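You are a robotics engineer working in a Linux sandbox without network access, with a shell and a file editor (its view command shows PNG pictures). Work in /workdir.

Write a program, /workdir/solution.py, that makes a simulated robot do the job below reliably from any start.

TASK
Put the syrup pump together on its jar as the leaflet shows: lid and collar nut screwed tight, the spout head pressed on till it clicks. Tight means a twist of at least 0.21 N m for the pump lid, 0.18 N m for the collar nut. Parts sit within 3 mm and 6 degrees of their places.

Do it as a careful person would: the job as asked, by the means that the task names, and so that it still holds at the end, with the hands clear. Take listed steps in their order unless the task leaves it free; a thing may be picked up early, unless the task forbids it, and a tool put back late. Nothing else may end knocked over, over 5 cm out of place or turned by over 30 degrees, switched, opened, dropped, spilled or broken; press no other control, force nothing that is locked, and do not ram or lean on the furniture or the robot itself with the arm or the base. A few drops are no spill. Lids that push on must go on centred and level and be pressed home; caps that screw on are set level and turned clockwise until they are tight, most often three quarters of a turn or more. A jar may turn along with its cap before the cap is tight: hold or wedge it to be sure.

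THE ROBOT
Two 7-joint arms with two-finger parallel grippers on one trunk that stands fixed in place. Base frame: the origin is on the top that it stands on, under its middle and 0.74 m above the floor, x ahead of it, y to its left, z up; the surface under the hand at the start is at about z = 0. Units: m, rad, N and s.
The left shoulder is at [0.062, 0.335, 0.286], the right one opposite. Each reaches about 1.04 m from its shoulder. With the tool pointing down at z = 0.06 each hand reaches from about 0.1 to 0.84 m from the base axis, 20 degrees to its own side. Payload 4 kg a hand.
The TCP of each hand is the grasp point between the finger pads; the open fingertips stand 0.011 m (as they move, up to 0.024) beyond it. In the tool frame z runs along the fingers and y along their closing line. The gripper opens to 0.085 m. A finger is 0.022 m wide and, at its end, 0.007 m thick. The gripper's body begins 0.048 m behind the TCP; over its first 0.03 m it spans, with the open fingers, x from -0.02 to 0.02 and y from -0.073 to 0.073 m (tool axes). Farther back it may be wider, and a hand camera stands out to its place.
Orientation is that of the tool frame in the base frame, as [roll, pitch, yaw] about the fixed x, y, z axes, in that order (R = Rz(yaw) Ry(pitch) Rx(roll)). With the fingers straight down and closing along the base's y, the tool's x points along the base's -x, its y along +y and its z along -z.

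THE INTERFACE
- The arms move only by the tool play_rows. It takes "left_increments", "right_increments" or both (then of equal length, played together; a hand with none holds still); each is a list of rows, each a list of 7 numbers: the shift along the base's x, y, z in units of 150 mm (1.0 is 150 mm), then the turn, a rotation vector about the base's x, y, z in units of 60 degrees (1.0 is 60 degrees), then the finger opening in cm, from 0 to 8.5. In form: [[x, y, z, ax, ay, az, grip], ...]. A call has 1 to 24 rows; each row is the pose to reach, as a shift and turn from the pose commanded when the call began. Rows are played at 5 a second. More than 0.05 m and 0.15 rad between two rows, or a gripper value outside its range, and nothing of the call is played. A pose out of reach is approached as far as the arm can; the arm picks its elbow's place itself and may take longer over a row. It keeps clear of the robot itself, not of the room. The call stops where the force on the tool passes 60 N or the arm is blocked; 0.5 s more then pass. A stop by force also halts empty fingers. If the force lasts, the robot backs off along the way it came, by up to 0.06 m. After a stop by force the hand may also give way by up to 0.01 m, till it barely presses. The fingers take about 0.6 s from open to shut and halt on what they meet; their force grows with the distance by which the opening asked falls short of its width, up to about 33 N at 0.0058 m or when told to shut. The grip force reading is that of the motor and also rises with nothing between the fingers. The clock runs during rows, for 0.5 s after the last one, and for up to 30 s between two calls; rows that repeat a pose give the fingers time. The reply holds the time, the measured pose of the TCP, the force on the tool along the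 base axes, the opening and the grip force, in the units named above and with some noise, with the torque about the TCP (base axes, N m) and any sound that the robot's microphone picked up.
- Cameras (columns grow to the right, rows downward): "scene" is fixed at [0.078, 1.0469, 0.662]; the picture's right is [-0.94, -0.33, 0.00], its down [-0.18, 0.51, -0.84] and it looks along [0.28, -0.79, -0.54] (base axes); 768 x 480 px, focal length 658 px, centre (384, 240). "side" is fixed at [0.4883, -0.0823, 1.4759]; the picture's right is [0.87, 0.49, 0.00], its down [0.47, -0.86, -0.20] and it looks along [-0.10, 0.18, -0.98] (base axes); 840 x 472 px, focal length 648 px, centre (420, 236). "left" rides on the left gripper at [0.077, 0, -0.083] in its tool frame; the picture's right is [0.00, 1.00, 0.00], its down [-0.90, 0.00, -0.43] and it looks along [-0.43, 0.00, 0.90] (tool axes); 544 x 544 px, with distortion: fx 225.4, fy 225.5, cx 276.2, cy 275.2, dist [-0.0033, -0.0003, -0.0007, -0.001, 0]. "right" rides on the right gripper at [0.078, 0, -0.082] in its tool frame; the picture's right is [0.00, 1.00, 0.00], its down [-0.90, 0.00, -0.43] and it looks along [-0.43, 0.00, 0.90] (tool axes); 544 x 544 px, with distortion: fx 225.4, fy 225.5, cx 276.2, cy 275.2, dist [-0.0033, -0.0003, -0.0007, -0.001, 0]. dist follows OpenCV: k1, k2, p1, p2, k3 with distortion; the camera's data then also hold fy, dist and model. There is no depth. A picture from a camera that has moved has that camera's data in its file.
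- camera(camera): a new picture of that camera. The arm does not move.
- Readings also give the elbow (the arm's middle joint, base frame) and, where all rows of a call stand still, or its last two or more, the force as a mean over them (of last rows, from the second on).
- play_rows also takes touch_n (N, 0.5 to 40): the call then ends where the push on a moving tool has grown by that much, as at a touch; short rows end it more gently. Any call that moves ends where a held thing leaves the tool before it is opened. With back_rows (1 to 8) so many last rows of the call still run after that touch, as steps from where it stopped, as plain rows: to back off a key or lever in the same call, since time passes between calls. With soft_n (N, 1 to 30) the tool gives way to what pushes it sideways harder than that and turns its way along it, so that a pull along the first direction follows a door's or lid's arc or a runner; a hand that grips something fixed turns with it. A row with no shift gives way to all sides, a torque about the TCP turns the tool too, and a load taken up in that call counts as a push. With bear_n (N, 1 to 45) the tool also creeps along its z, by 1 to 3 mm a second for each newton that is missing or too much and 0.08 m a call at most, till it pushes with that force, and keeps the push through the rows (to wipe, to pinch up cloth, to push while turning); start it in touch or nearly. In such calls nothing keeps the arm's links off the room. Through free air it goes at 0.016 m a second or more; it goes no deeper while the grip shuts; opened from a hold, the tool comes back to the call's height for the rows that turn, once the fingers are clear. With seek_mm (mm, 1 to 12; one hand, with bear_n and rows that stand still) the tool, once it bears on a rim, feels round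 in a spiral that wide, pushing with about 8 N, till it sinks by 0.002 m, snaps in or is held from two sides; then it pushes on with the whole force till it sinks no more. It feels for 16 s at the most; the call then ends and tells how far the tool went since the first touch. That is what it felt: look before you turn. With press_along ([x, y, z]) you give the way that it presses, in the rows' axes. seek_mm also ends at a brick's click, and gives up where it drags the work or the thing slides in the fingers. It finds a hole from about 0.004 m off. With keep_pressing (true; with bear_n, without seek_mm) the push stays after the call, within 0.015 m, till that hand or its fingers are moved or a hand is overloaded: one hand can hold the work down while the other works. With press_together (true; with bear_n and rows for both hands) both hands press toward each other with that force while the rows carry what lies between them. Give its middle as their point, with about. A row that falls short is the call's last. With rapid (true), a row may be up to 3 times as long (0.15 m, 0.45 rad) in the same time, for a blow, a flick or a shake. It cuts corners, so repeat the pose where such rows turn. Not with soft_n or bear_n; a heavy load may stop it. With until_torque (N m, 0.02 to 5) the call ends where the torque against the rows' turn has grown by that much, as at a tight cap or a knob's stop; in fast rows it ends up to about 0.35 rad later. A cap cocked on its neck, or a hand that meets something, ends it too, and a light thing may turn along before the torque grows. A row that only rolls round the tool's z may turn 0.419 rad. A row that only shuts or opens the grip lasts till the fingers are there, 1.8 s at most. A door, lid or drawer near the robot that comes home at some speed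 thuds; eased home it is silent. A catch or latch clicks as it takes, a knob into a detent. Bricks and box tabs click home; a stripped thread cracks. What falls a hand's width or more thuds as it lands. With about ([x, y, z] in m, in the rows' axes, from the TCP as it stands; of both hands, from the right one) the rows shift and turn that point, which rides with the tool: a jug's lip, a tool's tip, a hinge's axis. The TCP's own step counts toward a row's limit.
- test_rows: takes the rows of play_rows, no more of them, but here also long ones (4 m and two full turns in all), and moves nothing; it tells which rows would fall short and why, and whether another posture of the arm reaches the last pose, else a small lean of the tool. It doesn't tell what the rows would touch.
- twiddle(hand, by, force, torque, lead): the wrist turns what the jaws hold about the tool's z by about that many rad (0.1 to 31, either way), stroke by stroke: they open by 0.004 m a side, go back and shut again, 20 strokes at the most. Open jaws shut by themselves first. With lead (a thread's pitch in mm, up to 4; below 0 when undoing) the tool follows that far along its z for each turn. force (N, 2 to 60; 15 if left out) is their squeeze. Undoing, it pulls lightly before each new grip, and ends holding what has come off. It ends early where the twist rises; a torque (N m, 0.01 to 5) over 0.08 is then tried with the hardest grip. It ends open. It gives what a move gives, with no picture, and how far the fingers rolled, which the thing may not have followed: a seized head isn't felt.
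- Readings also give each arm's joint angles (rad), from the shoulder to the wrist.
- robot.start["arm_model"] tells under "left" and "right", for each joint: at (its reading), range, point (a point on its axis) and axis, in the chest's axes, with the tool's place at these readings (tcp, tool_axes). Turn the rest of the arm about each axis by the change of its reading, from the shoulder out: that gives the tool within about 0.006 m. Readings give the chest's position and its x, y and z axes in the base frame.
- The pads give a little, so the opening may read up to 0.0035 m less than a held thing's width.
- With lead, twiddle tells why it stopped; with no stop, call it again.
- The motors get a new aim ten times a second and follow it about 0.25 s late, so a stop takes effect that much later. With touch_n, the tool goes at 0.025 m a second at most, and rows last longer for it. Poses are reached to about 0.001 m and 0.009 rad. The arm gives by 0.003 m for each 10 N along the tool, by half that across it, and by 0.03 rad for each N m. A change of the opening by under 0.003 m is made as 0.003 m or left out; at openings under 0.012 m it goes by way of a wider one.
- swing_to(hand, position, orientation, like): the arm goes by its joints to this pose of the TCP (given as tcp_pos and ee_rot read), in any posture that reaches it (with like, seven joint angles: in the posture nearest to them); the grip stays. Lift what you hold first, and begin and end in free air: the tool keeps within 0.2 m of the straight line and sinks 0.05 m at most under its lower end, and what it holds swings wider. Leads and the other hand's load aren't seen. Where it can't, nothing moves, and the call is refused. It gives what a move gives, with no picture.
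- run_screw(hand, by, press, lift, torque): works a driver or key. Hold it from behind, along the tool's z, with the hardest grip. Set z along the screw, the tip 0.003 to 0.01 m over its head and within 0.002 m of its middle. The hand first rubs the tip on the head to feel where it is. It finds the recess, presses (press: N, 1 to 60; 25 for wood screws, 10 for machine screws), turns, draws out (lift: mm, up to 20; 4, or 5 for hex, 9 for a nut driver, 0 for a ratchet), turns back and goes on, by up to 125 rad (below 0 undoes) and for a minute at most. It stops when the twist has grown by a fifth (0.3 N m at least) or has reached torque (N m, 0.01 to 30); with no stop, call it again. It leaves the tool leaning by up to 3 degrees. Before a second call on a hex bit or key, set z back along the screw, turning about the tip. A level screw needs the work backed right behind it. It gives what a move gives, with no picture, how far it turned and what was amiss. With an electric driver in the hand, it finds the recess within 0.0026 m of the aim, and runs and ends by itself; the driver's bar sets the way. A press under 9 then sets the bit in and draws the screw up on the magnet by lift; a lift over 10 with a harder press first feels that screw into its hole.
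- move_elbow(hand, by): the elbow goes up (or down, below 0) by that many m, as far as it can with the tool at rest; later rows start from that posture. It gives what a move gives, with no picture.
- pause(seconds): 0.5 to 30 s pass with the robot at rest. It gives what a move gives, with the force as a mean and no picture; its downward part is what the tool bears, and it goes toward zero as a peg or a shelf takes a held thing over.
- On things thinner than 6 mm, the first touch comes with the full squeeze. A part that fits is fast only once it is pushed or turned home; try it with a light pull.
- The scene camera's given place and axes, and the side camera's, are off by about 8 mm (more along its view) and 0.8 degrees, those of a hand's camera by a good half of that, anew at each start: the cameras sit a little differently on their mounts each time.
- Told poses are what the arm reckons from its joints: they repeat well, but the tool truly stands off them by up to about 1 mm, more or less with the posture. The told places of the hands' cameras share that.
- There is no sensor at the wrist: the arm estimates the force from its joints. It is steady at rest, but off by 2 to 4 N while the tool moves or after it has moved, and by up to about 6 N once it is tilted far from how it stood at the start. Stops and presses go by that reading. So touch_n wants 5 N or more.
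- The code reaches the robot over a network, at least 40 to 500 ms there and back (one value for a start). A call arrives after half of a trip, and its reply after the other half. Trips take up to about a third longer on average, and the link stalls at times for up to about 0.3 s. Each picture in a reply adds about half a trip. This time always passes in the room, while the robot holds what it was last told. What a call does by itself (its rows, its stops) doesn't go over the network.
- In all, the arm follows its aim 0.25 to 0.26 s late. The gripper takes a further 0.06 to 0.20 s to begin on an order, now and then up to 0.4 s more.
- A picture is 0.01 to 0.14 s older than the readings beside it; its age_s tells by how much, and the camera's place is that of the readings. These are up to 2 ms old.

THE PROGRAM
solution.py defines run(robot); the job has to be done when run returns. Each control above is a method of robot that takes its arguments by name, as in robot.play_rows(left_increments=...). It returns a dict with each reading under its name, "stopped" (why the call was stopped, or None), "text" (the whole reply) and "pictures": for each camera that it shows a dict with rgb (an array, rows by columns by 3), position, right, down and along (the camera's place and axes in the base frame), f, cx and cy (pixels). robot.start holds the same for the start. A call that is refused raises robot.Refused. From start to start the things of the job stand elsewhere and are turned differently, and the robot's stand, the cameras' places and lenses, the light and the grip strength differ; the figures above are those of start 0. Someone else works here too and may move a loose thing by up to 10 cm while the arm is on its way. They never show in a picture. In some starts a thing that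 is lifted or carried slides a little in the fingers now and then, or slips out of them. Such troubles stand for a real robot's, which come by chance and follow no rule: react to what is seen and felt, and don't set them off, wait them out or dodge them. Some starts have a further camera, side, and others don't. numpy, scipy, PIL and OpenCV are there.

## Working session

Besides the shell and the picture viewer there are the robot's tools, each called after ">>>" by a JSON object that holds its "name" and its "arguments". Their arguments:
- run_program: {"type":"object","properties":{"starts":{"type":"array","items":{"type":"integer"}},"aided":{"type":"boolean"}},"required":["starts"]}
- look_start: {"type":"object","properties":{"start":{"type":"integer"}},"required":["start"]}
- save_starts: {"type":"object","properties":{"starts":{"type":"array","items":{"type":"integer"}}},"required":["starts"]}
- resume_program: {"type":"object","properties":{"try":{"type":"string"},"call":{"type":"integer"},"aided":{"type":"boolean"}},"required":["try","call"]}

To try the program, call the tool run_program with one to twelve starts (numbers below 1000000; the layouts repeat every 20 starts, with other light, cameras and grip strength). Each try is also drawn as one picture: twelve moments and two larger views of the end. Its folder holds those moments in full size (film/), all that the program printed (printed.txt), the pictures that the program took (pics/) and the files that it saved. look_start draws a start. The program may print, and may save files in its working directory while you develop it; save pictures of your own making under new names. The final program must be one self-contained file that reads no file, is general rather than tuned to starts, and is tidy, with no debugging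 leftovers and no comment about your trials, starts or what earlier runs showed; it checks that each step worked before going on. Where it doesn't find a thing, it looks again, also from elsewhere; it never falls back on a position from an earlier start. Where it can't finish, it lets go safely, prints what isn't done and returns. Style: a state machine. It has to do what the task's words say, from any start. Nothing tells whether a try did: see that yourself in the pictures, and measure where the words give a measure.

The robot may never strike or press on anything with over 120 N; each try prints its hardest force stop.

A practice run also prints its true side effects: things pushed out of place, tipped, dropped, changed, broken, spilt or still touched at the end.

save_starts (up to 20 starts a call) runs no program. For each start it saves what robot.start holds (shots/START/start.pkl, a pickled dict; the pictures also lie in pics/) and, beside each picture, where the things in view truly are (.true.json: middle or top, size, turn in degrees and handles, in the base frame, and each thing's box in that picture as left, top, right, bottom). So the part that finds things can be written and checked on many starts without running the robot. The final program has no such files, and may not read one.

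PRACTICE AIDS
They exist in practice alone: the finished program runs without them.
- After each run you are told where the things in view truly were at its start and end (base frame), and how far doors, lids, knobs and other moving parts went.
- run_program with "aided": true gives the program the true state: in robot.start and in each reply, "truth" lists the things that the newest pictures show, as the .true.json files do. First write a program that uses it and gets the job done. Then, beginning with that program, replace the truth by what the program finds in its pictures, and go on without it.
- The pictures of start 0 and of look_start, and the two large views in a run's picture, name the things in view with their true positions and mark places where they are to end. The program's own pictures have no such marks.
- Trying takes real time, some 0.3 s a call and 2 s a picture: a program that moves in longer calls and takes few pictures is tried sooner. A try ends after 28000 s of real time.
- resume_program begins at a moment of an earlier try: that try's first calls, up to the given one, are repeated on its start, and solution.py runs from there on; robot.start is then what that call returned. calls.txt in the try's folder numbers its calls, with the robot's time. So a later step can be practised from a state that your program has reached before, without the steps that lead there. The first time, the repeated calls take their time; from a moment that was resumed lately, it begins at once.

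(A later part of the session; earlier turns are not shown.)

```bash
cd /workdir && cat src/70*.py
```

```text
# ----------------------------------------------------------------------------
# Choosing how to take a part and where to put it. A hold is a pose of the tool in the part's frame;
# its spin is the turn about the part's axis that makes no difference to a round part.
# ----------------------------------------------------------------------------

PLAY, AWKWARD = 0.010, 6.0
BACK_OFF = shift(z=-0.05)
SPINS = np.arange(24) * np.pi / 12
LEVEL_SPINS = np.add.outer((0, np.pi), 0.15 * np.arange(-3, 4)).ravel()
TILTS = np.arange(-11, 13) * np.pi / 12
# Where on the pads the part's axis is pinched: how far in from the tips, how far aside, and what that costs.
PAD_SPOTS = [(0.011, 0, 0), (0.008, 0, 0.1), (0.005, 0, 0.3), (0.008, 0.005, 0.4), (0.008, -0.005, 0.4),
             (0.0045, 0.0055, 0.9), (0.0045, -0.0055, 0.9)]

Hold = namedtuple("Hold", "cost pose width spin")
Plan = namedtuple("Plan", "cost part arm hold target final")


def slant_of(tools):
    """How far the fingers point from straight down, and more where the camera hangs under them."""
    return np.arccos(np.clip(-tools[..., 2, 2], -1, 1)) + 0.4 * np.maximum(0, -tools[..., 2, 0])


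def key_of(array):
    return tuple(array.round(4).ravel())


class Chooser:
    """Weighs holds, arms and places against each other."""

    def __init__(self, planner):
        self.planner, self.world, self.arms = planner, planner.world, planner.rig.arms
        self.shunned, self.staged = [], set()

    def holds(self, part, grips, tilts=TILTS):
        """The holds by which the hand can take the part as it lies, the cheapest first."""
        pose, clearance, holds = self.world.poses[part], self.planner.hand_clearance, []
        for rank, grip in enumerate(grips):
            width, upward = grip.width, (pose @ grip.frame)[2, :3]
            spins = SPINS if abs(upward[2]) > 0.9 else np.arctan2(upward[1], upward[0]) + LEVEL_SPINS
            spun = np.array([grip.frame @ turn(z=spin) @ shift(y=grip.aside) for spin in spins])
            tilted = np.array([POINT_DOWN @ turn(y=tilt) for tilt in tilts])
            on_pads = np.array([shift(aside, 0, depth - tip_depth(width)) for depth, aside, _ in PAD_SPOTS])
            poses = (spun[:, None, None] @ tilted[:, None] @ on_pads).reshape(-1, 4, 4)
            spin, _, spot = np.unravel_index(np.arange(len(poses)), (len(spins), len(tilts), len(PAD_SPOTS)))
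            tools = pose @ poses
            good = np.flatnonzero(tools[:, 2, 2] < -0.1)
            for opening, back in [(width + 0.003, 0), *[(width + PLAY, back) for back in (0, 0.012, 0.028, 0.05)]]:
                good = good[clearance(tools[good] @ shift(z=-back), opening, skip=[part] * (opening < 0.006)) > 0.0007]
            good = good[clearance(shift(z=0.02) @ tools[good], width, skip=[part]) > 0.0007]
            room = clearance(tools[good], width + PLAY, skip=[part, *self.world.stacked], top=False)
            costs = (0.4 * rank + np.array(PAD_SPOTS)[spot[good], 2] + 80 * np.maximum(0, 0.012 - room)
                     + slant_of(tools[good]) ** 2 + 4 * np.abs(tools[good, 2, 1]) * (len(spins) < len(SPINS)))
            holds += [Hold(cost, poses[i], width, 0.0 if part is SPOUT else spins[spin[i]]) for cost, i in zip(costs, good)]
        return sorted(holds, key=score_of)

    def room_to_let_go(self, part, places, hold):
        """For each pose of the part the clearance of the hand that sets it there and opens."""
        tools = places @ hold.pose
        return np.min([self.planner.hand_clearance(tools @ shift(z=-back), hold.width + wider, skip=[part])
                       for back, wider in ((0, 0), (0, PLAY), (0.03, PLAY))], axis=0)

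    def takers(self, part, holds):
        """The best few (cost, arm, hold) for each arm, no two of them turned alike."""
        distinct = list({key_of(hold.pose[:3, :3]): hold for hold in reversed(holds)}.values())
        if not distinct:
            return
        tools = self.world.poses[part] @ np.array([hold.pose for hold in distinct])
        for arm in self.arms:
            costs = (self.planner.ease(arm, tools @ BACK_OFF, tools) + [hold.cost for hold in distinct]
                     + 1.5 * length(tools[:, :3, 3] - arm.base))
            for other, tool in self.shunned:
                offset, rotation = gap(np.tile(tool, (len(tools), 1, 1)), tools)
                costs += (other is arm) * (length(offset) < 0.04) * (1 + 3 * np.exp(-length(rotation) ** 2 / 0.3))
            yield from ((costs[i], arm, distinct[i]) for i in np.argsort(costs)[:12] if np.isfinite(costs[i]))

    def best_target(self, part, arm, hold, start, targets, rise):
        """The cost and pose of the best of the targets for a part in that hold, or None."""
        tools = targets @ hold.pose
        good = np.flatnonzero(tools[:, 2, 2] < 0.2)
        room = self.room_to_let_go(part, targets[good], hold)
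        good = good[room > 0.0007]
        if not len(good):
            return None
        tools = tools[good]
        crowd = self.planner.hand_clearance(tools, hold.width + PLAY, skip=[part, JAR, *self.world.stacked], top=False)
        costs = (self.planner.ease(arm, shift(z=rise) @ tools, tools @ BACK_OFF, tools) + slant_of(tools) ** 2 + 40 * np.maximum(0, 0.04 - crowd)
                 + 0.1 * length(gap(np.tile(start, (len(tools), 1, 1)), tools)[1]) + length(tools[:, :3, 3] - arm.base))
        return (costs.min(), targets[good[np.argmin(costs)]]) if np.isfinite(costs.min()) else None

    def transfer(self, part, holds, targets_for, rise, final):
        """The best plan to take the part by one of the holds to one of the targets for that hold, or None."""
        usable, verdicts = [], {}
        for hold in holds:
            kind = key_of(turn(z=-hold.spin) @ hold.pose)
            if kind not in verdicts:
                targets = targets_for(hold)[::5]
                targets = targets[(targets @ hold.pose)[:, 2, 2] < 0.2]
                verdicts[kind] = len(targets) and self.room_to_let_go(part, targets, hold).max() > 0.0007
            if verdicts[kind]:
                usable.append(hold)
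        plans = []
        for cost, arm, hold in self.takers(part, usable):
            best = self.best_target(part, arm, hold, self.world.poses[part] @ hold.pose, targets_for(hold), rise)
            if best:
                plans.append(Plan(cost + best[0], part, arm, hold, best[1], final))
        return min(plans, key=score_of, default=None)

    def seats(self, part):
        """The poses in which the part may be let go on the pump."""
        place = self.world.poses[JAR] @ shift(z=part.release)
        return np.array([place @ turn(z=spin) for spin in ([0.0] if part is SPOUT else SPINS)])

    def free_spots(self, part):
        """A few roomy spots on the top that both arms reach well."""
        spots = top_grid([(0.22, -0.28), (min(0.6, self.world.top[1, 0] - 0.15), 0.3)], 0.02).reshape(-1, 3)
        room = np.min([self.world.distance(spots + UP * height, [part], top=False) for height in (0.005, 0.04)], axis=0)
        merit = np.where(room > part.reach + 0.012, room - 0.1 * length(spots - (0.4, 0, 0)), -np.inf)
        for _ in range(3):
            if np.isfinite(merit.max()):
                yield spots[np.argmax(merit)]
                merit[length(spots - spots[np.argmax(merit)]) < 0.1] = -np.inf

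    def resting_places(self, part):
        """For each way to set the part down, the best first, a function that gives the poses for it in a given hold.

        Where the hand cannot set it flat, it is let go with a lean, and drops the rest of the way.
        """
        spots = np.reshape([pose_of(spot) @ turn(z=yaw) for spot in self.free_spots(part) for yaw in SPINS[::2]], (-1, 4, 4))
        for rest in [rest for rest in part.rests if rest[2, 2] > -0.7]:
            sides = [rest] if rest[2, 2] > 0.99 else [rest, rest @ turn(z=np.pi)]
            for lean in part.topple * np.array([0, 0.5, 0.75, 1]):
                attitudes = [turn(*lean * axis) @ side for side in sides for axis in heading(SPINS[::3 if lean else 24])]
                places = np.concatenate([spots @ part.resting(attitude, np.zeros(3)) for attitude in attitudes])
                yield lambda hold, places=places: places @ turn(z=-hold.spin)

    def staging(self, part):
        """A plan to set the part down in the open, from where it is easier to take; or None."""
        holds = self.holds(part, part.grips + part.odd_grips)
        return next(filter(None, (self.transfer(part, holds, places, 0.05, False) for places in self.resting_places(part))), None)

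    def to_build(self, part):
        """A plan that builds the part in; else one that moves it, or a neighbour in its way, into the open."""
        seats, steepest = self.seats(part), {SPOUT: 0.3, LID: 0.55, NUT: 0.55}.get(part, 1.7)
        plan = self.transfer(part, self.holds(part, part.grips, TILTS[np.abs(TILTS) < steepest]), lambda hold: seats,
                             self.world.pump().height + 0.03 - part.release, True)
        if plan and plan.cost > AWKWARD and part not in self.staged:
            staging = self.staging(part)
            plan = staging if staging and staging.cost < plan.cost - 2.5 else plan
        centre = transform(self.world.poses[part], part.centre)
        gaps = {other: length(transform(pose, other.cloud) - centre).min() for other, pose in self.world.poses.items()
                if other in STEPS and other not in (part, *self.world.stacked)}
        for other in [part, *sorted((other for other in gaps if gaps[other] < 0.09), key=gaps.get)]:
            plan = plan or self.staging(other)
        if plan and not plan.final:
            self.staged.add(plan.part)
        return plan

    def to_drive(self, part):
        """A plan to take a part that sits on the pump from straight above, to screw or press it home; or None."""
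        seat = self.world.poses[JAR] @ shift(z=part.seat)
        holds = [hold for hold in self.holds(part, part.grips[:1], [0.0])
                 if length(hold.pose[:2, 3]) < 0.001 and self.room_to_let_go(part, seat[None], hold)[0] > 0.0015]
        plans = [Plan(cost, part, arm, hold, None, True) for cost, arm, hold in self.takers(part, holds)]
        return min(plans, key=score_of, default=None)

    def to_set_down(self, plan, inside):
        """The plan changed to set the held part down in the open, or None."""
        hold = plan.hold._replace(pose=inverse(inside))
        for places in self.resting_places(plan.part):
            best = self.best_target(plan.part, plan.arm, hold, plan.arm.aim, places(hold), 0.05)
            if best:
                return plan._replace(target=best[1], final=False)
        return None
```

```bash
cd /workdir && cat src/80*.py
```

```text
# ----------------------------------------------------------------------------
# The job: each state is a method that does one step, checks it and returns the next state
# ----------------------------------------------------------------------------

SURVEY_STATIONS = [(0.36, 0.22), (0.33, 0.20), (0.38, 0.24), (0.30, 0.20)]
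SURVEY_HEIGHT = 0.36
MAX_SETBACKS, MAX_PLANS, MAX_SEARCHES = 8, 20, 3
LIGHT_TWIST, FIRM_TWIST = dict(bear_n=10, until_torque=0.42), dict(bear_n=16, until_torque=0.62)
BALL_CONTRAST = 0.53


class Job:
    """plan is the move in hand, and inside the pose of the held part in the tool's frame."""

    def __init__(self, robot):
        self.rig = Rig(robot)
        self.world = World(self.rig.arms)
        self.planner = Planner(self.rig, self.world)
        self.chooser = Chooser(self.planner)
        self.eyes = Eyes(self.rig, self.world)
        self.done, self.driven, self.counts, self.turned = [], set(), Counter(), Counter()
        self.plan, self.inside, self.label_read = None, None, False

    def run(self):
        state = self.survey
        while state:
            try:
                state = state()
            except Setback as setback:
                print(f"{state.__name__}: {setback}")
                state = self.recover if self.count("setbacks") <= MAX_SETBACKS else self.finish

    @property
    def part(self):
        """The part whose turn it is."""
        return STEPS[min(len(self.done), len(STEPS) - 1)]

    def count(self, what):
        """Count one more of something for the present step, and give the sum."""
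        self.counts[what, self.part] += 1
        return self.counts[what, self.part]

    # ---- Looking round

    def survey(self):
        """Look at the whole top with both hands, each turned four ways."""
        views, first = [], self.world.top is None
        for arm in reversed(self.rig.arms):
            side, shots = np.sign(arm.base[1]), []
            unwind = -np.sign(arm.joints[6] * arm.axes[6, 2])
            arm.order = FULL_OPENING
            for quarter, (x, y) in enumerate(SURVEY_STATIONS):
                station = shift(x, side * y, SURVEY_HEIGHT) @ turn(z=unwind * quarter * np.pi / 2) @ POINT_DOWN
                try:
                    self.planner.try_in_turn([(arm, station)], tidy=not first)
                except NoWay:
                    continue
                shots.append(self.eyes.shoot(arm))
            views += self.eyes.develop(arm, shots or [self.eyes.shoot(arm)])
        self.eyes.update(views)
        self.label_read = False
        if first and any(thing not in self.world.poses for thing in THINGS):
            return self.search
        loose = self.part in self.world.poses and self.part not in self.world.stacked
        return self.check if loose and self.on_axis(self.world.poses[self.part]) else self.choose

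    def search(self):
        """Look for what is missing from closer by, all over the top."""
        round_ = self.count("searches")
        if round_ > MAX_SEARCHES:
            return self.finish
        views = []
        for spot in top_grid(self.world.top + [(0.14 + 0.06 * round_, 0.06 + 0.06 * round_), (-0.1, -0.05)], 0.27).reshape(-1, 3):
            yaws = SPINS[::3]
            poses = np.array([pose_of(spot + UP * height) @ turn(z=yaw) @ POINT_DOWN for height in (0.28, 0.35) for yaw in yaws])
            try:
                arm = self.planner.visit(self.rig.arms, poses, np.tile(np.cos(yaws - 2.4 * (round_ + len(views))), 2))
            except NoWay:
                continue
            views.append(self.eyes.look(arm))
        self.eyes.update(views, keep=True)
        return self.choose

    def read_label(self):
        """The spout is to point a quarter turn from the jar's label, so look at the jar from all round."""
        jar, views = self.world.poses[JAR], []
        for arm in self.rig.arms:
            arm.order = FULL_OPENING
        for bearing in np.array([0, 4, 2, 6, 1, 5, 3, 7]) * np.pi / 4:
            choices = [(bearing + aside, distance, height) for aside in (0, 0.3, -0.3)
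                       for distance, height in ((0.17, 0.245), (0.12, 0.25), (0.23, 0.28))]
            poses = np.array([pose_of(jar[:3, 3] + heading(angle) * distance + UP * height) @ turn(z=angle + np.pi) @ POINT_DOWN
                              for angle, distance, height in choices])
            try:
                arm = self.planner.visit(self.rig.arms, poses, [abs(angle - bearing) + 5 * height for angle, _, height in choices])
            except NoWay:
                continue
            views.append(self.eyes.look(arm))
            self.confirm(JAR, views[-1:])
            facing = label_bearing(views, self.world.poses[JAR])
            if facing is not None:
                self.world.put(JAR, pose_of(self.world.poses[JAR][:3, 3]) @ turn(z=facing + np.pi / 2))
                break
        else:
            print("the jar's label could not be seen, so the spout may point another way than in the leaflet")
        self.label_read = True
        return self.choose

    def confirm(self, thing, views):
        """Refit a thing that should be in view, and give how far that moved it."""
        before = self.world.poses[thing]
        pose = self.eyes.refind(thing, views)[1]
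        if not self.eyes.is_there(thing, pose, views):
            self.eyes.misses.append((thing, before))
            raise Setback(f"the {thing.name} is not where it was")
        self.world.put(thing, pose)
        return length(transform(pose, thing.corners) - transform(before, thing.corners)).max()

    # ---- Taking a part

    def choose(self):
        """Decide what to take next, with which hand and by which hold."""
        part = self.part
        if len(self.done) == len(STEPS) or self.count("plans") > MAX_PLANS:
            return self.finish
        if JAR not in self.world.poses or part not in self.world.poses:
            return self.search
        if part is SPOUT and not self.label_read:
            return self.read_label
        if part in self.world.stacked and (part in self.driven or part not in DRIVEN):
            return self.check
        plan = self.chooser.to_drive(part) if part in self.world.stacked else self.chooser.to_build(part)
        if plan is None:
            self.eyes.misses.append((part, self.world.poses[part]))
            raise Setback(f"no hand can take the {part.name} as it lies")
        self.plan = plan
        return self.approach

    @property
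    def grasp(self):
        """The tool pose of the planned hold."""
        return self.world.poses[self.plan.part] @ self.plan.hold.pose

    def approach(self):
        """Bring the hand over the part, and go on only if two looks agree on where it is."""
        _, part, arm, hold, target, _ = self.plan
        thing, grasp = JAR if part in self.world.stacked else part, self.grasp
        later = [] if target is None else [shift(z=rise) @ target @ hold.pose for rise in (0, 0.12)]
        arm.order = hold.width + PLAY
        hovers = [grasp @ shift(x, y, -0.07) for x, y in ((-0.035, 0), (-0.02, 0.03), (-0.02, -0.03), (0, 0))]
        hovers = [hover for hover in hovers
                  if self.planner.hand_clearance(between(grasp @ BACK_OFF, hover, 3), arm.order).min() > 0.012]
        hovers = [*[hovers[i] for i in np.argsort(-self.eyes.sights(arm, hovers, thing))[:2]], grasp @ BACK_OFF]
        try:
            self.planner.park(self.rig.other(arm), [grasp, *later])
            self.planner.try_in_turn([(arm, hover) for hover in hovers], then=[grasp @ BACK_OFF, grasp])
        except NoWay:
            self.chooser.shunned.append((arm, grasp))
            return self.choose
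        views = [self.eyes.look(arm)]
        if self.confirm(thing, views) > 0.005:
            return self.choose
        self.rig.insist(self.rig.glide(arm, self.grasp @ BACK_OFF, self.grasp @ shift(z=-0.035)))
        views.append(self.eyes.look(arm))
        if self.confirm(thing, views) > 0.0025 or self.planner.hand_clearance(self.grasp[None], arm.order)[0] < -0.001:
            return self.choose
        return self.grip

    def grip(self):
        """Feel the way in, shut the fingers and check the width."""
        _, part, arm, hold, target, _ = self.plan
        self.rig.insist(self.rig.glide(arm, self.grasp @ shift(z=-0.03)))
        self.rig.glide(arm, self.grasp, step=0.005, touch_n=10)
        arrived = length(gap(arm.pose, self.grasp)[0]) < 0.003
        if arrived:
            self.rig.set_fingers(arm, 0)
        if not (arrived and self.holding()):
            self.chooser.shunned.append((arm, self.grasp))
            self.let_go()
            raise Setback(f"the fingers did not get hold of the {part.name}")
        if target is None:
            return self.press if part is SPOUT else self.screw
        self.world.take(part)
        self.take_up(inverse(hold.pose))
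        return self.lift

    def holding(self):
        return -0.005 < self.plan.arm.opening - self.plan.hold.width < 0.003

    def take_up(self, inside):
        """Note where the held part sits in the tool's frame."""
        points = transform(inside, self.plan.part.cloud[::2])
        self.inside, self.plan.arm.load = inside, np.column_stack([points, np.full(len(points), 0.003)])

    def look_at_load(self):
        """Take a view, and see that the part is still in the fingers and how it sits there."""
        view = self.eyes.look(self.plan.arm)
        if not self.holding():
            raise Setback(f"the {self.plan.part.name} slipped out of the fingers")
        if self.plan.part not in IN_BORE:
            self.take_up(fit_held(self.plan.part, view, self.inside))
        view.block(view.free, [transform(view.tool @ self.inside, hull) for hull in self.plan.part.hulls])
        return view

    def lift(self):
        """Lift the part clear of where it lay."""
        arm = self.plan.arm
        rise = max(0.02, self.over_pump() - self.foot_height()) if self.on_axis(arm.pose @ self.inside) else 0.02
        self.rig.insist(self.rig.glide(arm, shift(z=rise) @ arm.aim))
        return self.align if self.plan.final else self.set_down

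    def on_axis(self, pose, within=0.015):
        return JAR in self.world.poses and length((pose - self.world.poses[JAR])[:2, 3]) < within

    def over_pump(self):
        return self.world.pump().height + 0.012

    def set_down(self):
        """Put the part down in the open."""
        _, part, arm, _, target, _ = self.plan
        down = target @ inverse(self.inside)
        self.planner.park(self.rig.other(arm), [down])
        self.planner.travel(arm, shift(z=0.03) @ down, then=[down, down @ BACK_OFF])
        self.look_at_load()
        self.rig.insist(self.rig.glide(arm, shift(z=0.02) @ target @ inverse(self.inside)))
        self.lower(shift(z=-0.003) @ target @ inverse(self.inside))
        self.world.put(part, target)
        self.let_go()
        if part.stays(target):
            return self.choose
        away = between(arm.aim, arm.aim @ shift(z=-0.09), 9)
        blocked = self.planner.hand_clearance(away, arm.order, skip=[part]) < 0.005
        self.rig.play(arm, away[:max(1, np.argmax(np.r_[blocked, True]))])
        return self.survey

    # ---- Building it in

    def tool_for(self, height):
        """The tool pose that holds the part upright on the pump's axis, with its foot at that height."""
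        jar, part = self.world.poses[JAR], self.plan.part
        spin = 0.0 if part is SPOUT else yaw_of(self.plan.target @ self.plan.hold.pose @ self.inside) - yaw_of(jar)
        return jar @ shift(z=height) @ turn(z=spin) @ inverse(self.inside)

    def align(self):
        """Measure the pump and the held part with the same camera, and bring the part over its place."""
        _, part, arm, _, _, _ = self.plan
        if self.count("plans") > MAX_PLANS:
            return self.finish
        over, low = self.tool_for(self.over_pump()), self.tool_for(part.release)
        self.planner.park(self.rig.other(arm), [over, low])
        beside = [moved(over, heading(angle) * distance + UP * 0.015) for angle in SPINS[::3] for distance in (0.05, 0.11, 0.18)]
        stands = np.array([over, *[pose for pose in beside
                                   if self.planner.hand_clearance(between(over, pose, 4), arm.opening, arm.load).min() > 0.006]])
        costs = (length((stands - arm.aim)[:, :2, 3]) + 2 * length((stands - over)[:, :2, 3])
                 + 0.005 * np.maximum(0, 150 - self.eyes.sights(arm, stands, JAR, [(part, self.inside)])))
        self.planner.try_in_turn([(arm, pose) for pose in [*stands[np.argsort(costs)[:3]], over]], then=[over, low, low @ BACK_OFF])
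        views = [self.look_at_load()]
        if self.confirm(JAR, views) > 0.008:
            return self.align
        if not self.on_axis(arm.pose @ self.inside, 0.04):
            self.rig.insist(self.rig.glide(arm, self.tool_for(self.over_pump())))
            views.append(self.look_at_load())
            if self.confirm(JAR, views) > 0.005:
                return self.align
        self.rig.insist(self.rig.glide(arm, self.tool_for(self.over_pump() - 0.005)))
        return self.insert

    def lower(self, goal):
        """Feel the way down to the goal, as far as the fingers stay clear."""
        arm = self.plan.arm
        path = between(arm.aim, goal, 80)
        blocked = self.planner.hand_clearance(path, arm.opening + 0.004) < 0.0005
        self.rig.glide(arm, path[max(0, np.argmax(np.r_[blocked, True]) - 1)], step=0.004, touch_n=8)
        if not self.holding():
            raise Setback(f"the {self.plan.part.name} slipped out of the fingers")

    def foot_height(self):
        return (self.plan.arm.pose @ self.inside)[2, 3]

    def insert(self):
        """Lower the part into its place; if it stands too high, feel round for the way in, or measure again."""
        _, part, arm, _, _, _ = self.plan
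        highest = part.release + 0.001
        self.lower(self.tool_for(part.landing - 0.003))
        if self.foot_height() > highest:
            self.lower(self.tool_for(part.landing - 0.003))
        if self.foot_height() > highest:
            reply = self.rig.stay(arm, 3, bear_n=8, seek_mm=4, press_along=[0, 0, -1])
            highest += 0.003 * ("two sides" in (reply["stopped"] or ""))
            self.lower(shift(z=part.landing - 0.003 - self.foot_height()) @ arm.aim)
        if self.foot_height() <= highest:
            self.world.stack(part, shift(z=part.landing))
            self.inside, arm.load = None, NO_LOAD
            return self.press if part is SPOUT else self.release
        print(f"insert: the {part.name} stands {1000 * (self.foot_height() - part.landing):.0f} mm high")
        self.rig.insist(self.rig.glide(arm, shift(z=self.over_pump() - self.foot_height()) @ arm.aim))
        if self.count("jams") % 2 == 0:
            raise Setback(f"the {part.name} does not go into its place")
        return self.align

    def press(self):
        """Turn the spout head true if it is not, and press it on, harder and harder, till it clicks."""
        arm, jar, askew = self.plan.arm, self.world.poses[JAR], yaw_of(self.world.stacked[SPOUT])
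        if abs(askew) > DEGREE:
            self.rig.glide(arm, jar @ turn(z=-askew) @ inverse(jar) @ arm.aim, until_torque=0.42)
        for force in (15, 25, 35, 45, 45):
            if "snap" in self.rig.stay(arm, 6, bear_n=force, press_along=[0, 0, -1])["text"]:
                break
        self.driven.add(SPOUT)
        return self.release

    def release(self):
        self.let_go()
        return self.check

    def let_go(self):
        """Open the fingers and draw the hand back along them."""
        arm = self.plan.arm
        self.rig.glide(arm, arm.pose)
        self.rig.set_fingers(arm, self.plan.hold.width + PLAY)
        self.inside, arm.load = None, NO_LOAD
        self.rig.glide(arm, arm.aim @ BACK_OFF)

    def screw(self):
        """Turn the part clockwise, stroke by stroke, till it stops and a firmer twist from a fresh grip stops too."""
        _, part, arm, _, _, _ = self.plan
        stops, free, limit = 0, part.thread - 0.7, max(part.thread, self.turned[part]) + np.pi
        while stops < 2:
            if self.turned[part] > limit or self.count("strokes") > 80:
                raise Setback(f"the {part.name} does not get tight")
            if self.free_roll(1) + self.free_roll(-1) < 0.5:
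                self.chooser.shunned.append((arm, arm.pose))
                raise Setback(f"the {arm.name} arm has no room to turn the {part.name}")
            careful = stops or self.turned[part] > free - 0.1
            angle = min(self.free_roll(1), 0.5 if careful else free - self.turned[part])
            stopped = angle > 0.05 and self.twist(angle, 0.022 if careful else ROW_TURN, FIRM_TWIST if stops else LIGHT_TWIST)
            stops = stops + 1 if stopped else 0
            if stops == 1 or stops == 0 and self.free_roll(1) < 0.3:
                self.regrip(min(self.free_roll(-1), max(0.7, part.thread + 0.7 - self.turned[part] - self.free_roll(1))))
        self.driven.add(part)
        return self.release

    def free_roll(self, sense):
        """How far the hand can roll about its own axis, clockwise (1) or back (-1)."""
        arm, planner = self.plan.arm, self.planner
        path = np.array([arm.aim @ turn(z=sense * ROW_TURN * row) for row in range(1, ROWS_PER_CALL + 1)])
        joints = planner.follow(arm, arm.joints[None], path[None])[0][0]
        good = ((arm.slack(joints) > min(0.2, arm.slack(arm.joints) - 0.02))
                & (planner.arm_clearance(arm, joints) > min(0.03, planner.arm_clearance(arm, arm.joints[None])[0] - 0.003))
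                & (planner.hand_clearance(path, self.plan.hold.width + PLAY, skip=[JAR, *self.world.stacked]) > 0.008))
        return ROW_TURN * np.argmin(np.r_[good, False])

    def twist(self, angle, step, effort):
        """One stroke, pressing down so that the jar stays; tells whether the torque stopped it.

        The hand circles the pump's axis as it turns, which tells where that is.
        """
        arm, jar = self.plan.arm, self.world.poses[JAR]
        start, rows = arm.pose, int(np.ceil(angle / step - 1e-6))
        _, reply = self.rig.play(arm, [arm.aim @ turn(z=angle * row / rows) for row in range(1, rows + 1)], **effort)
        self.world.put(JAR, moved(jar, ((start + arm.pose) / 2 - jar)[:3, 3] * (1, 1, 0)))
        self.turned[self.plan.part] += wrap(yaw_of(start) - yaw_of(arm.pose) - 2) + 2
        return "torque" in (reply["stopped"] or "")

    def regrip(self, back):
        """Open, roll back round the pump's axis and grip again."""
        _, part, arm, hold, _, _ = self.plan
        self.rig.glide(arm, arm.pose)
        self.rig.set_fingers(arm, hold.width + PLAY)
        foot = np.interp(self.turned[part], (0, part.thread), (part.landing, part.seat))
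        start = self.world.poses[JAR] @ shift(z=foot) @ hold.pose
        start = start @ turn(z=wrap(yaw_of(start) - yaw_of(arm.aim)))
        self.rig.insist(self.rig.glide(arm, start, start @ turn(z=-back / 2), start @ turn(z=-back)))
        self.rig.set_fingers(arm, 0)
        if not self.holding():
            raise Setback(f"the fingers did not shut on the {part.name}")

    def check(self):
        """See that the part sits where it should; if it does not, it is to be driven home or put in anew."""
        part, views = self.part, []
        height = part.seat if part in self.driven else part.landing
        self.world.stack(part, shift(z=height))
        if part in IN_BORE:
            return self.check_bore
        for attempt in range(3):
            at_hand = attempt == 0 and self.plan and self.on_axis(self.plan.arm.pose, 0.09)
            views.append(self.eyes.look(self.plan.arm) if at_hand else self.look_at_pump(2.1 * attempt))
            self.confirm(JAR, views)
            score, place = self.eyes.find_on_pump(part, height, views)
            offset, rotation = gap(shift(z=np.clip(place[2, 3], height - 0.002, height)), place)
            if score > LIKELY and length(offset) < 0.003 and length(rotation[:3 if part is SPOUT else 2]) < 4 * DEGREE:
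                if part in self.driven or part not in DRIVEN:
                    self.done.append(part)
                return self.choose
        print(f"check: the {part.name} is not in its place")
        if score > LIKELY and (part in self.driven or self.turned[part]):
            self.driven.discard(part)
            self.world.stack(part, shift(z=place[2, 3]) @ turn(z=yaw_of(place)))
            return self.choose
        self.driven.discard(part)
        self.world.take(part)
        if score < LIKELY:
            return self.survey
        self.world.put(part, self.world.poses[JAR] @ place)
        return self.choose

    def check_bore(self):
        """Look straight down the barrel to see that the ball, or the spring round it, lies on its floor."""
        part = self.part
        for attempt in range(2):
            view = self.look_at_pump(np.pi * attempt, down_the_bore=True)
            self.confirm(JAR, [view])
            if (bore_contrast(view, self.world.poses[JAR]) > BALL_CONTRAST) == (part is BALL):
                self.done.append(part)
                return self.choose
        print(f"check: the {part.name} is not in the barrel")
        self.world.take(part)
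        return self.survey

    def look_at_pump(self, bearing, down_the_bore=False):
        """A view from above the pump, with the hand over it or else the camera, and turned to a bearing if one is given."""
        arms = [self.plan.arm] if self.plan else self.rig.arms
        top = self.world.poses[JAR] @ shift(z=self.world.pump().height + 0.05)
        aside = shift(*-self.eyes.mounts[arms[0]][:2, 3], 0.02) if down_the_bore else np.eye(4)
        poses = np.array([top @ turn(z=spin) @ POINT_DOWN @ aside for spin in SPINS[::2]])
        return self.eyes.look(self.planner.visit(arms, poses, np.cos(SPINS[::2] - bearing) * (bearing > 0)))

    # ---- When things go wrong

    def recover(self):
        """Set down what is still held, draw the hand back and take a fresh look."""
        held = self.inside is not None and self.holding()
        if held and self.count("set-downs") < 4:
            plan = self.chooser.to_set_down(self.plan, self.inside)
            if plan:
                self.plan = plan
                self.set_down()
        fell_in = self.inside is not None and self.plan.part in IN_BORE and self.on_axis(self.plan.arm.pose, 0.04)
        self.empty_hand()
        return self.check if fell_in else self.survey

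    def empty_hand(self):
        """Let go, but of a carried part only once it is as low as it will go."""
        if self.inside is not None and self.holding():
            self.lower(shift(z=-0.5) @ self.plan.arm.aim)
        if self.plan and self.plan.arm.order == 0:
            self.let_go()

    def finish(self):
        """Take the hands clear and say what, if anything, is not done."""
        for step in (self.empty_hand, *[partial(self.planner.park, arm) for arm in self.rig.arms]):
            try:
                step()
            except Setback as setback:
                print(f"finish: {setback}")
        missing = [part.name for part in STEPS if part not in self.done]
        print("not done: " + ", ".join(missing) if missing else "the pump is put together")
        return None


def run(robot):
    Job(robot).run()
```

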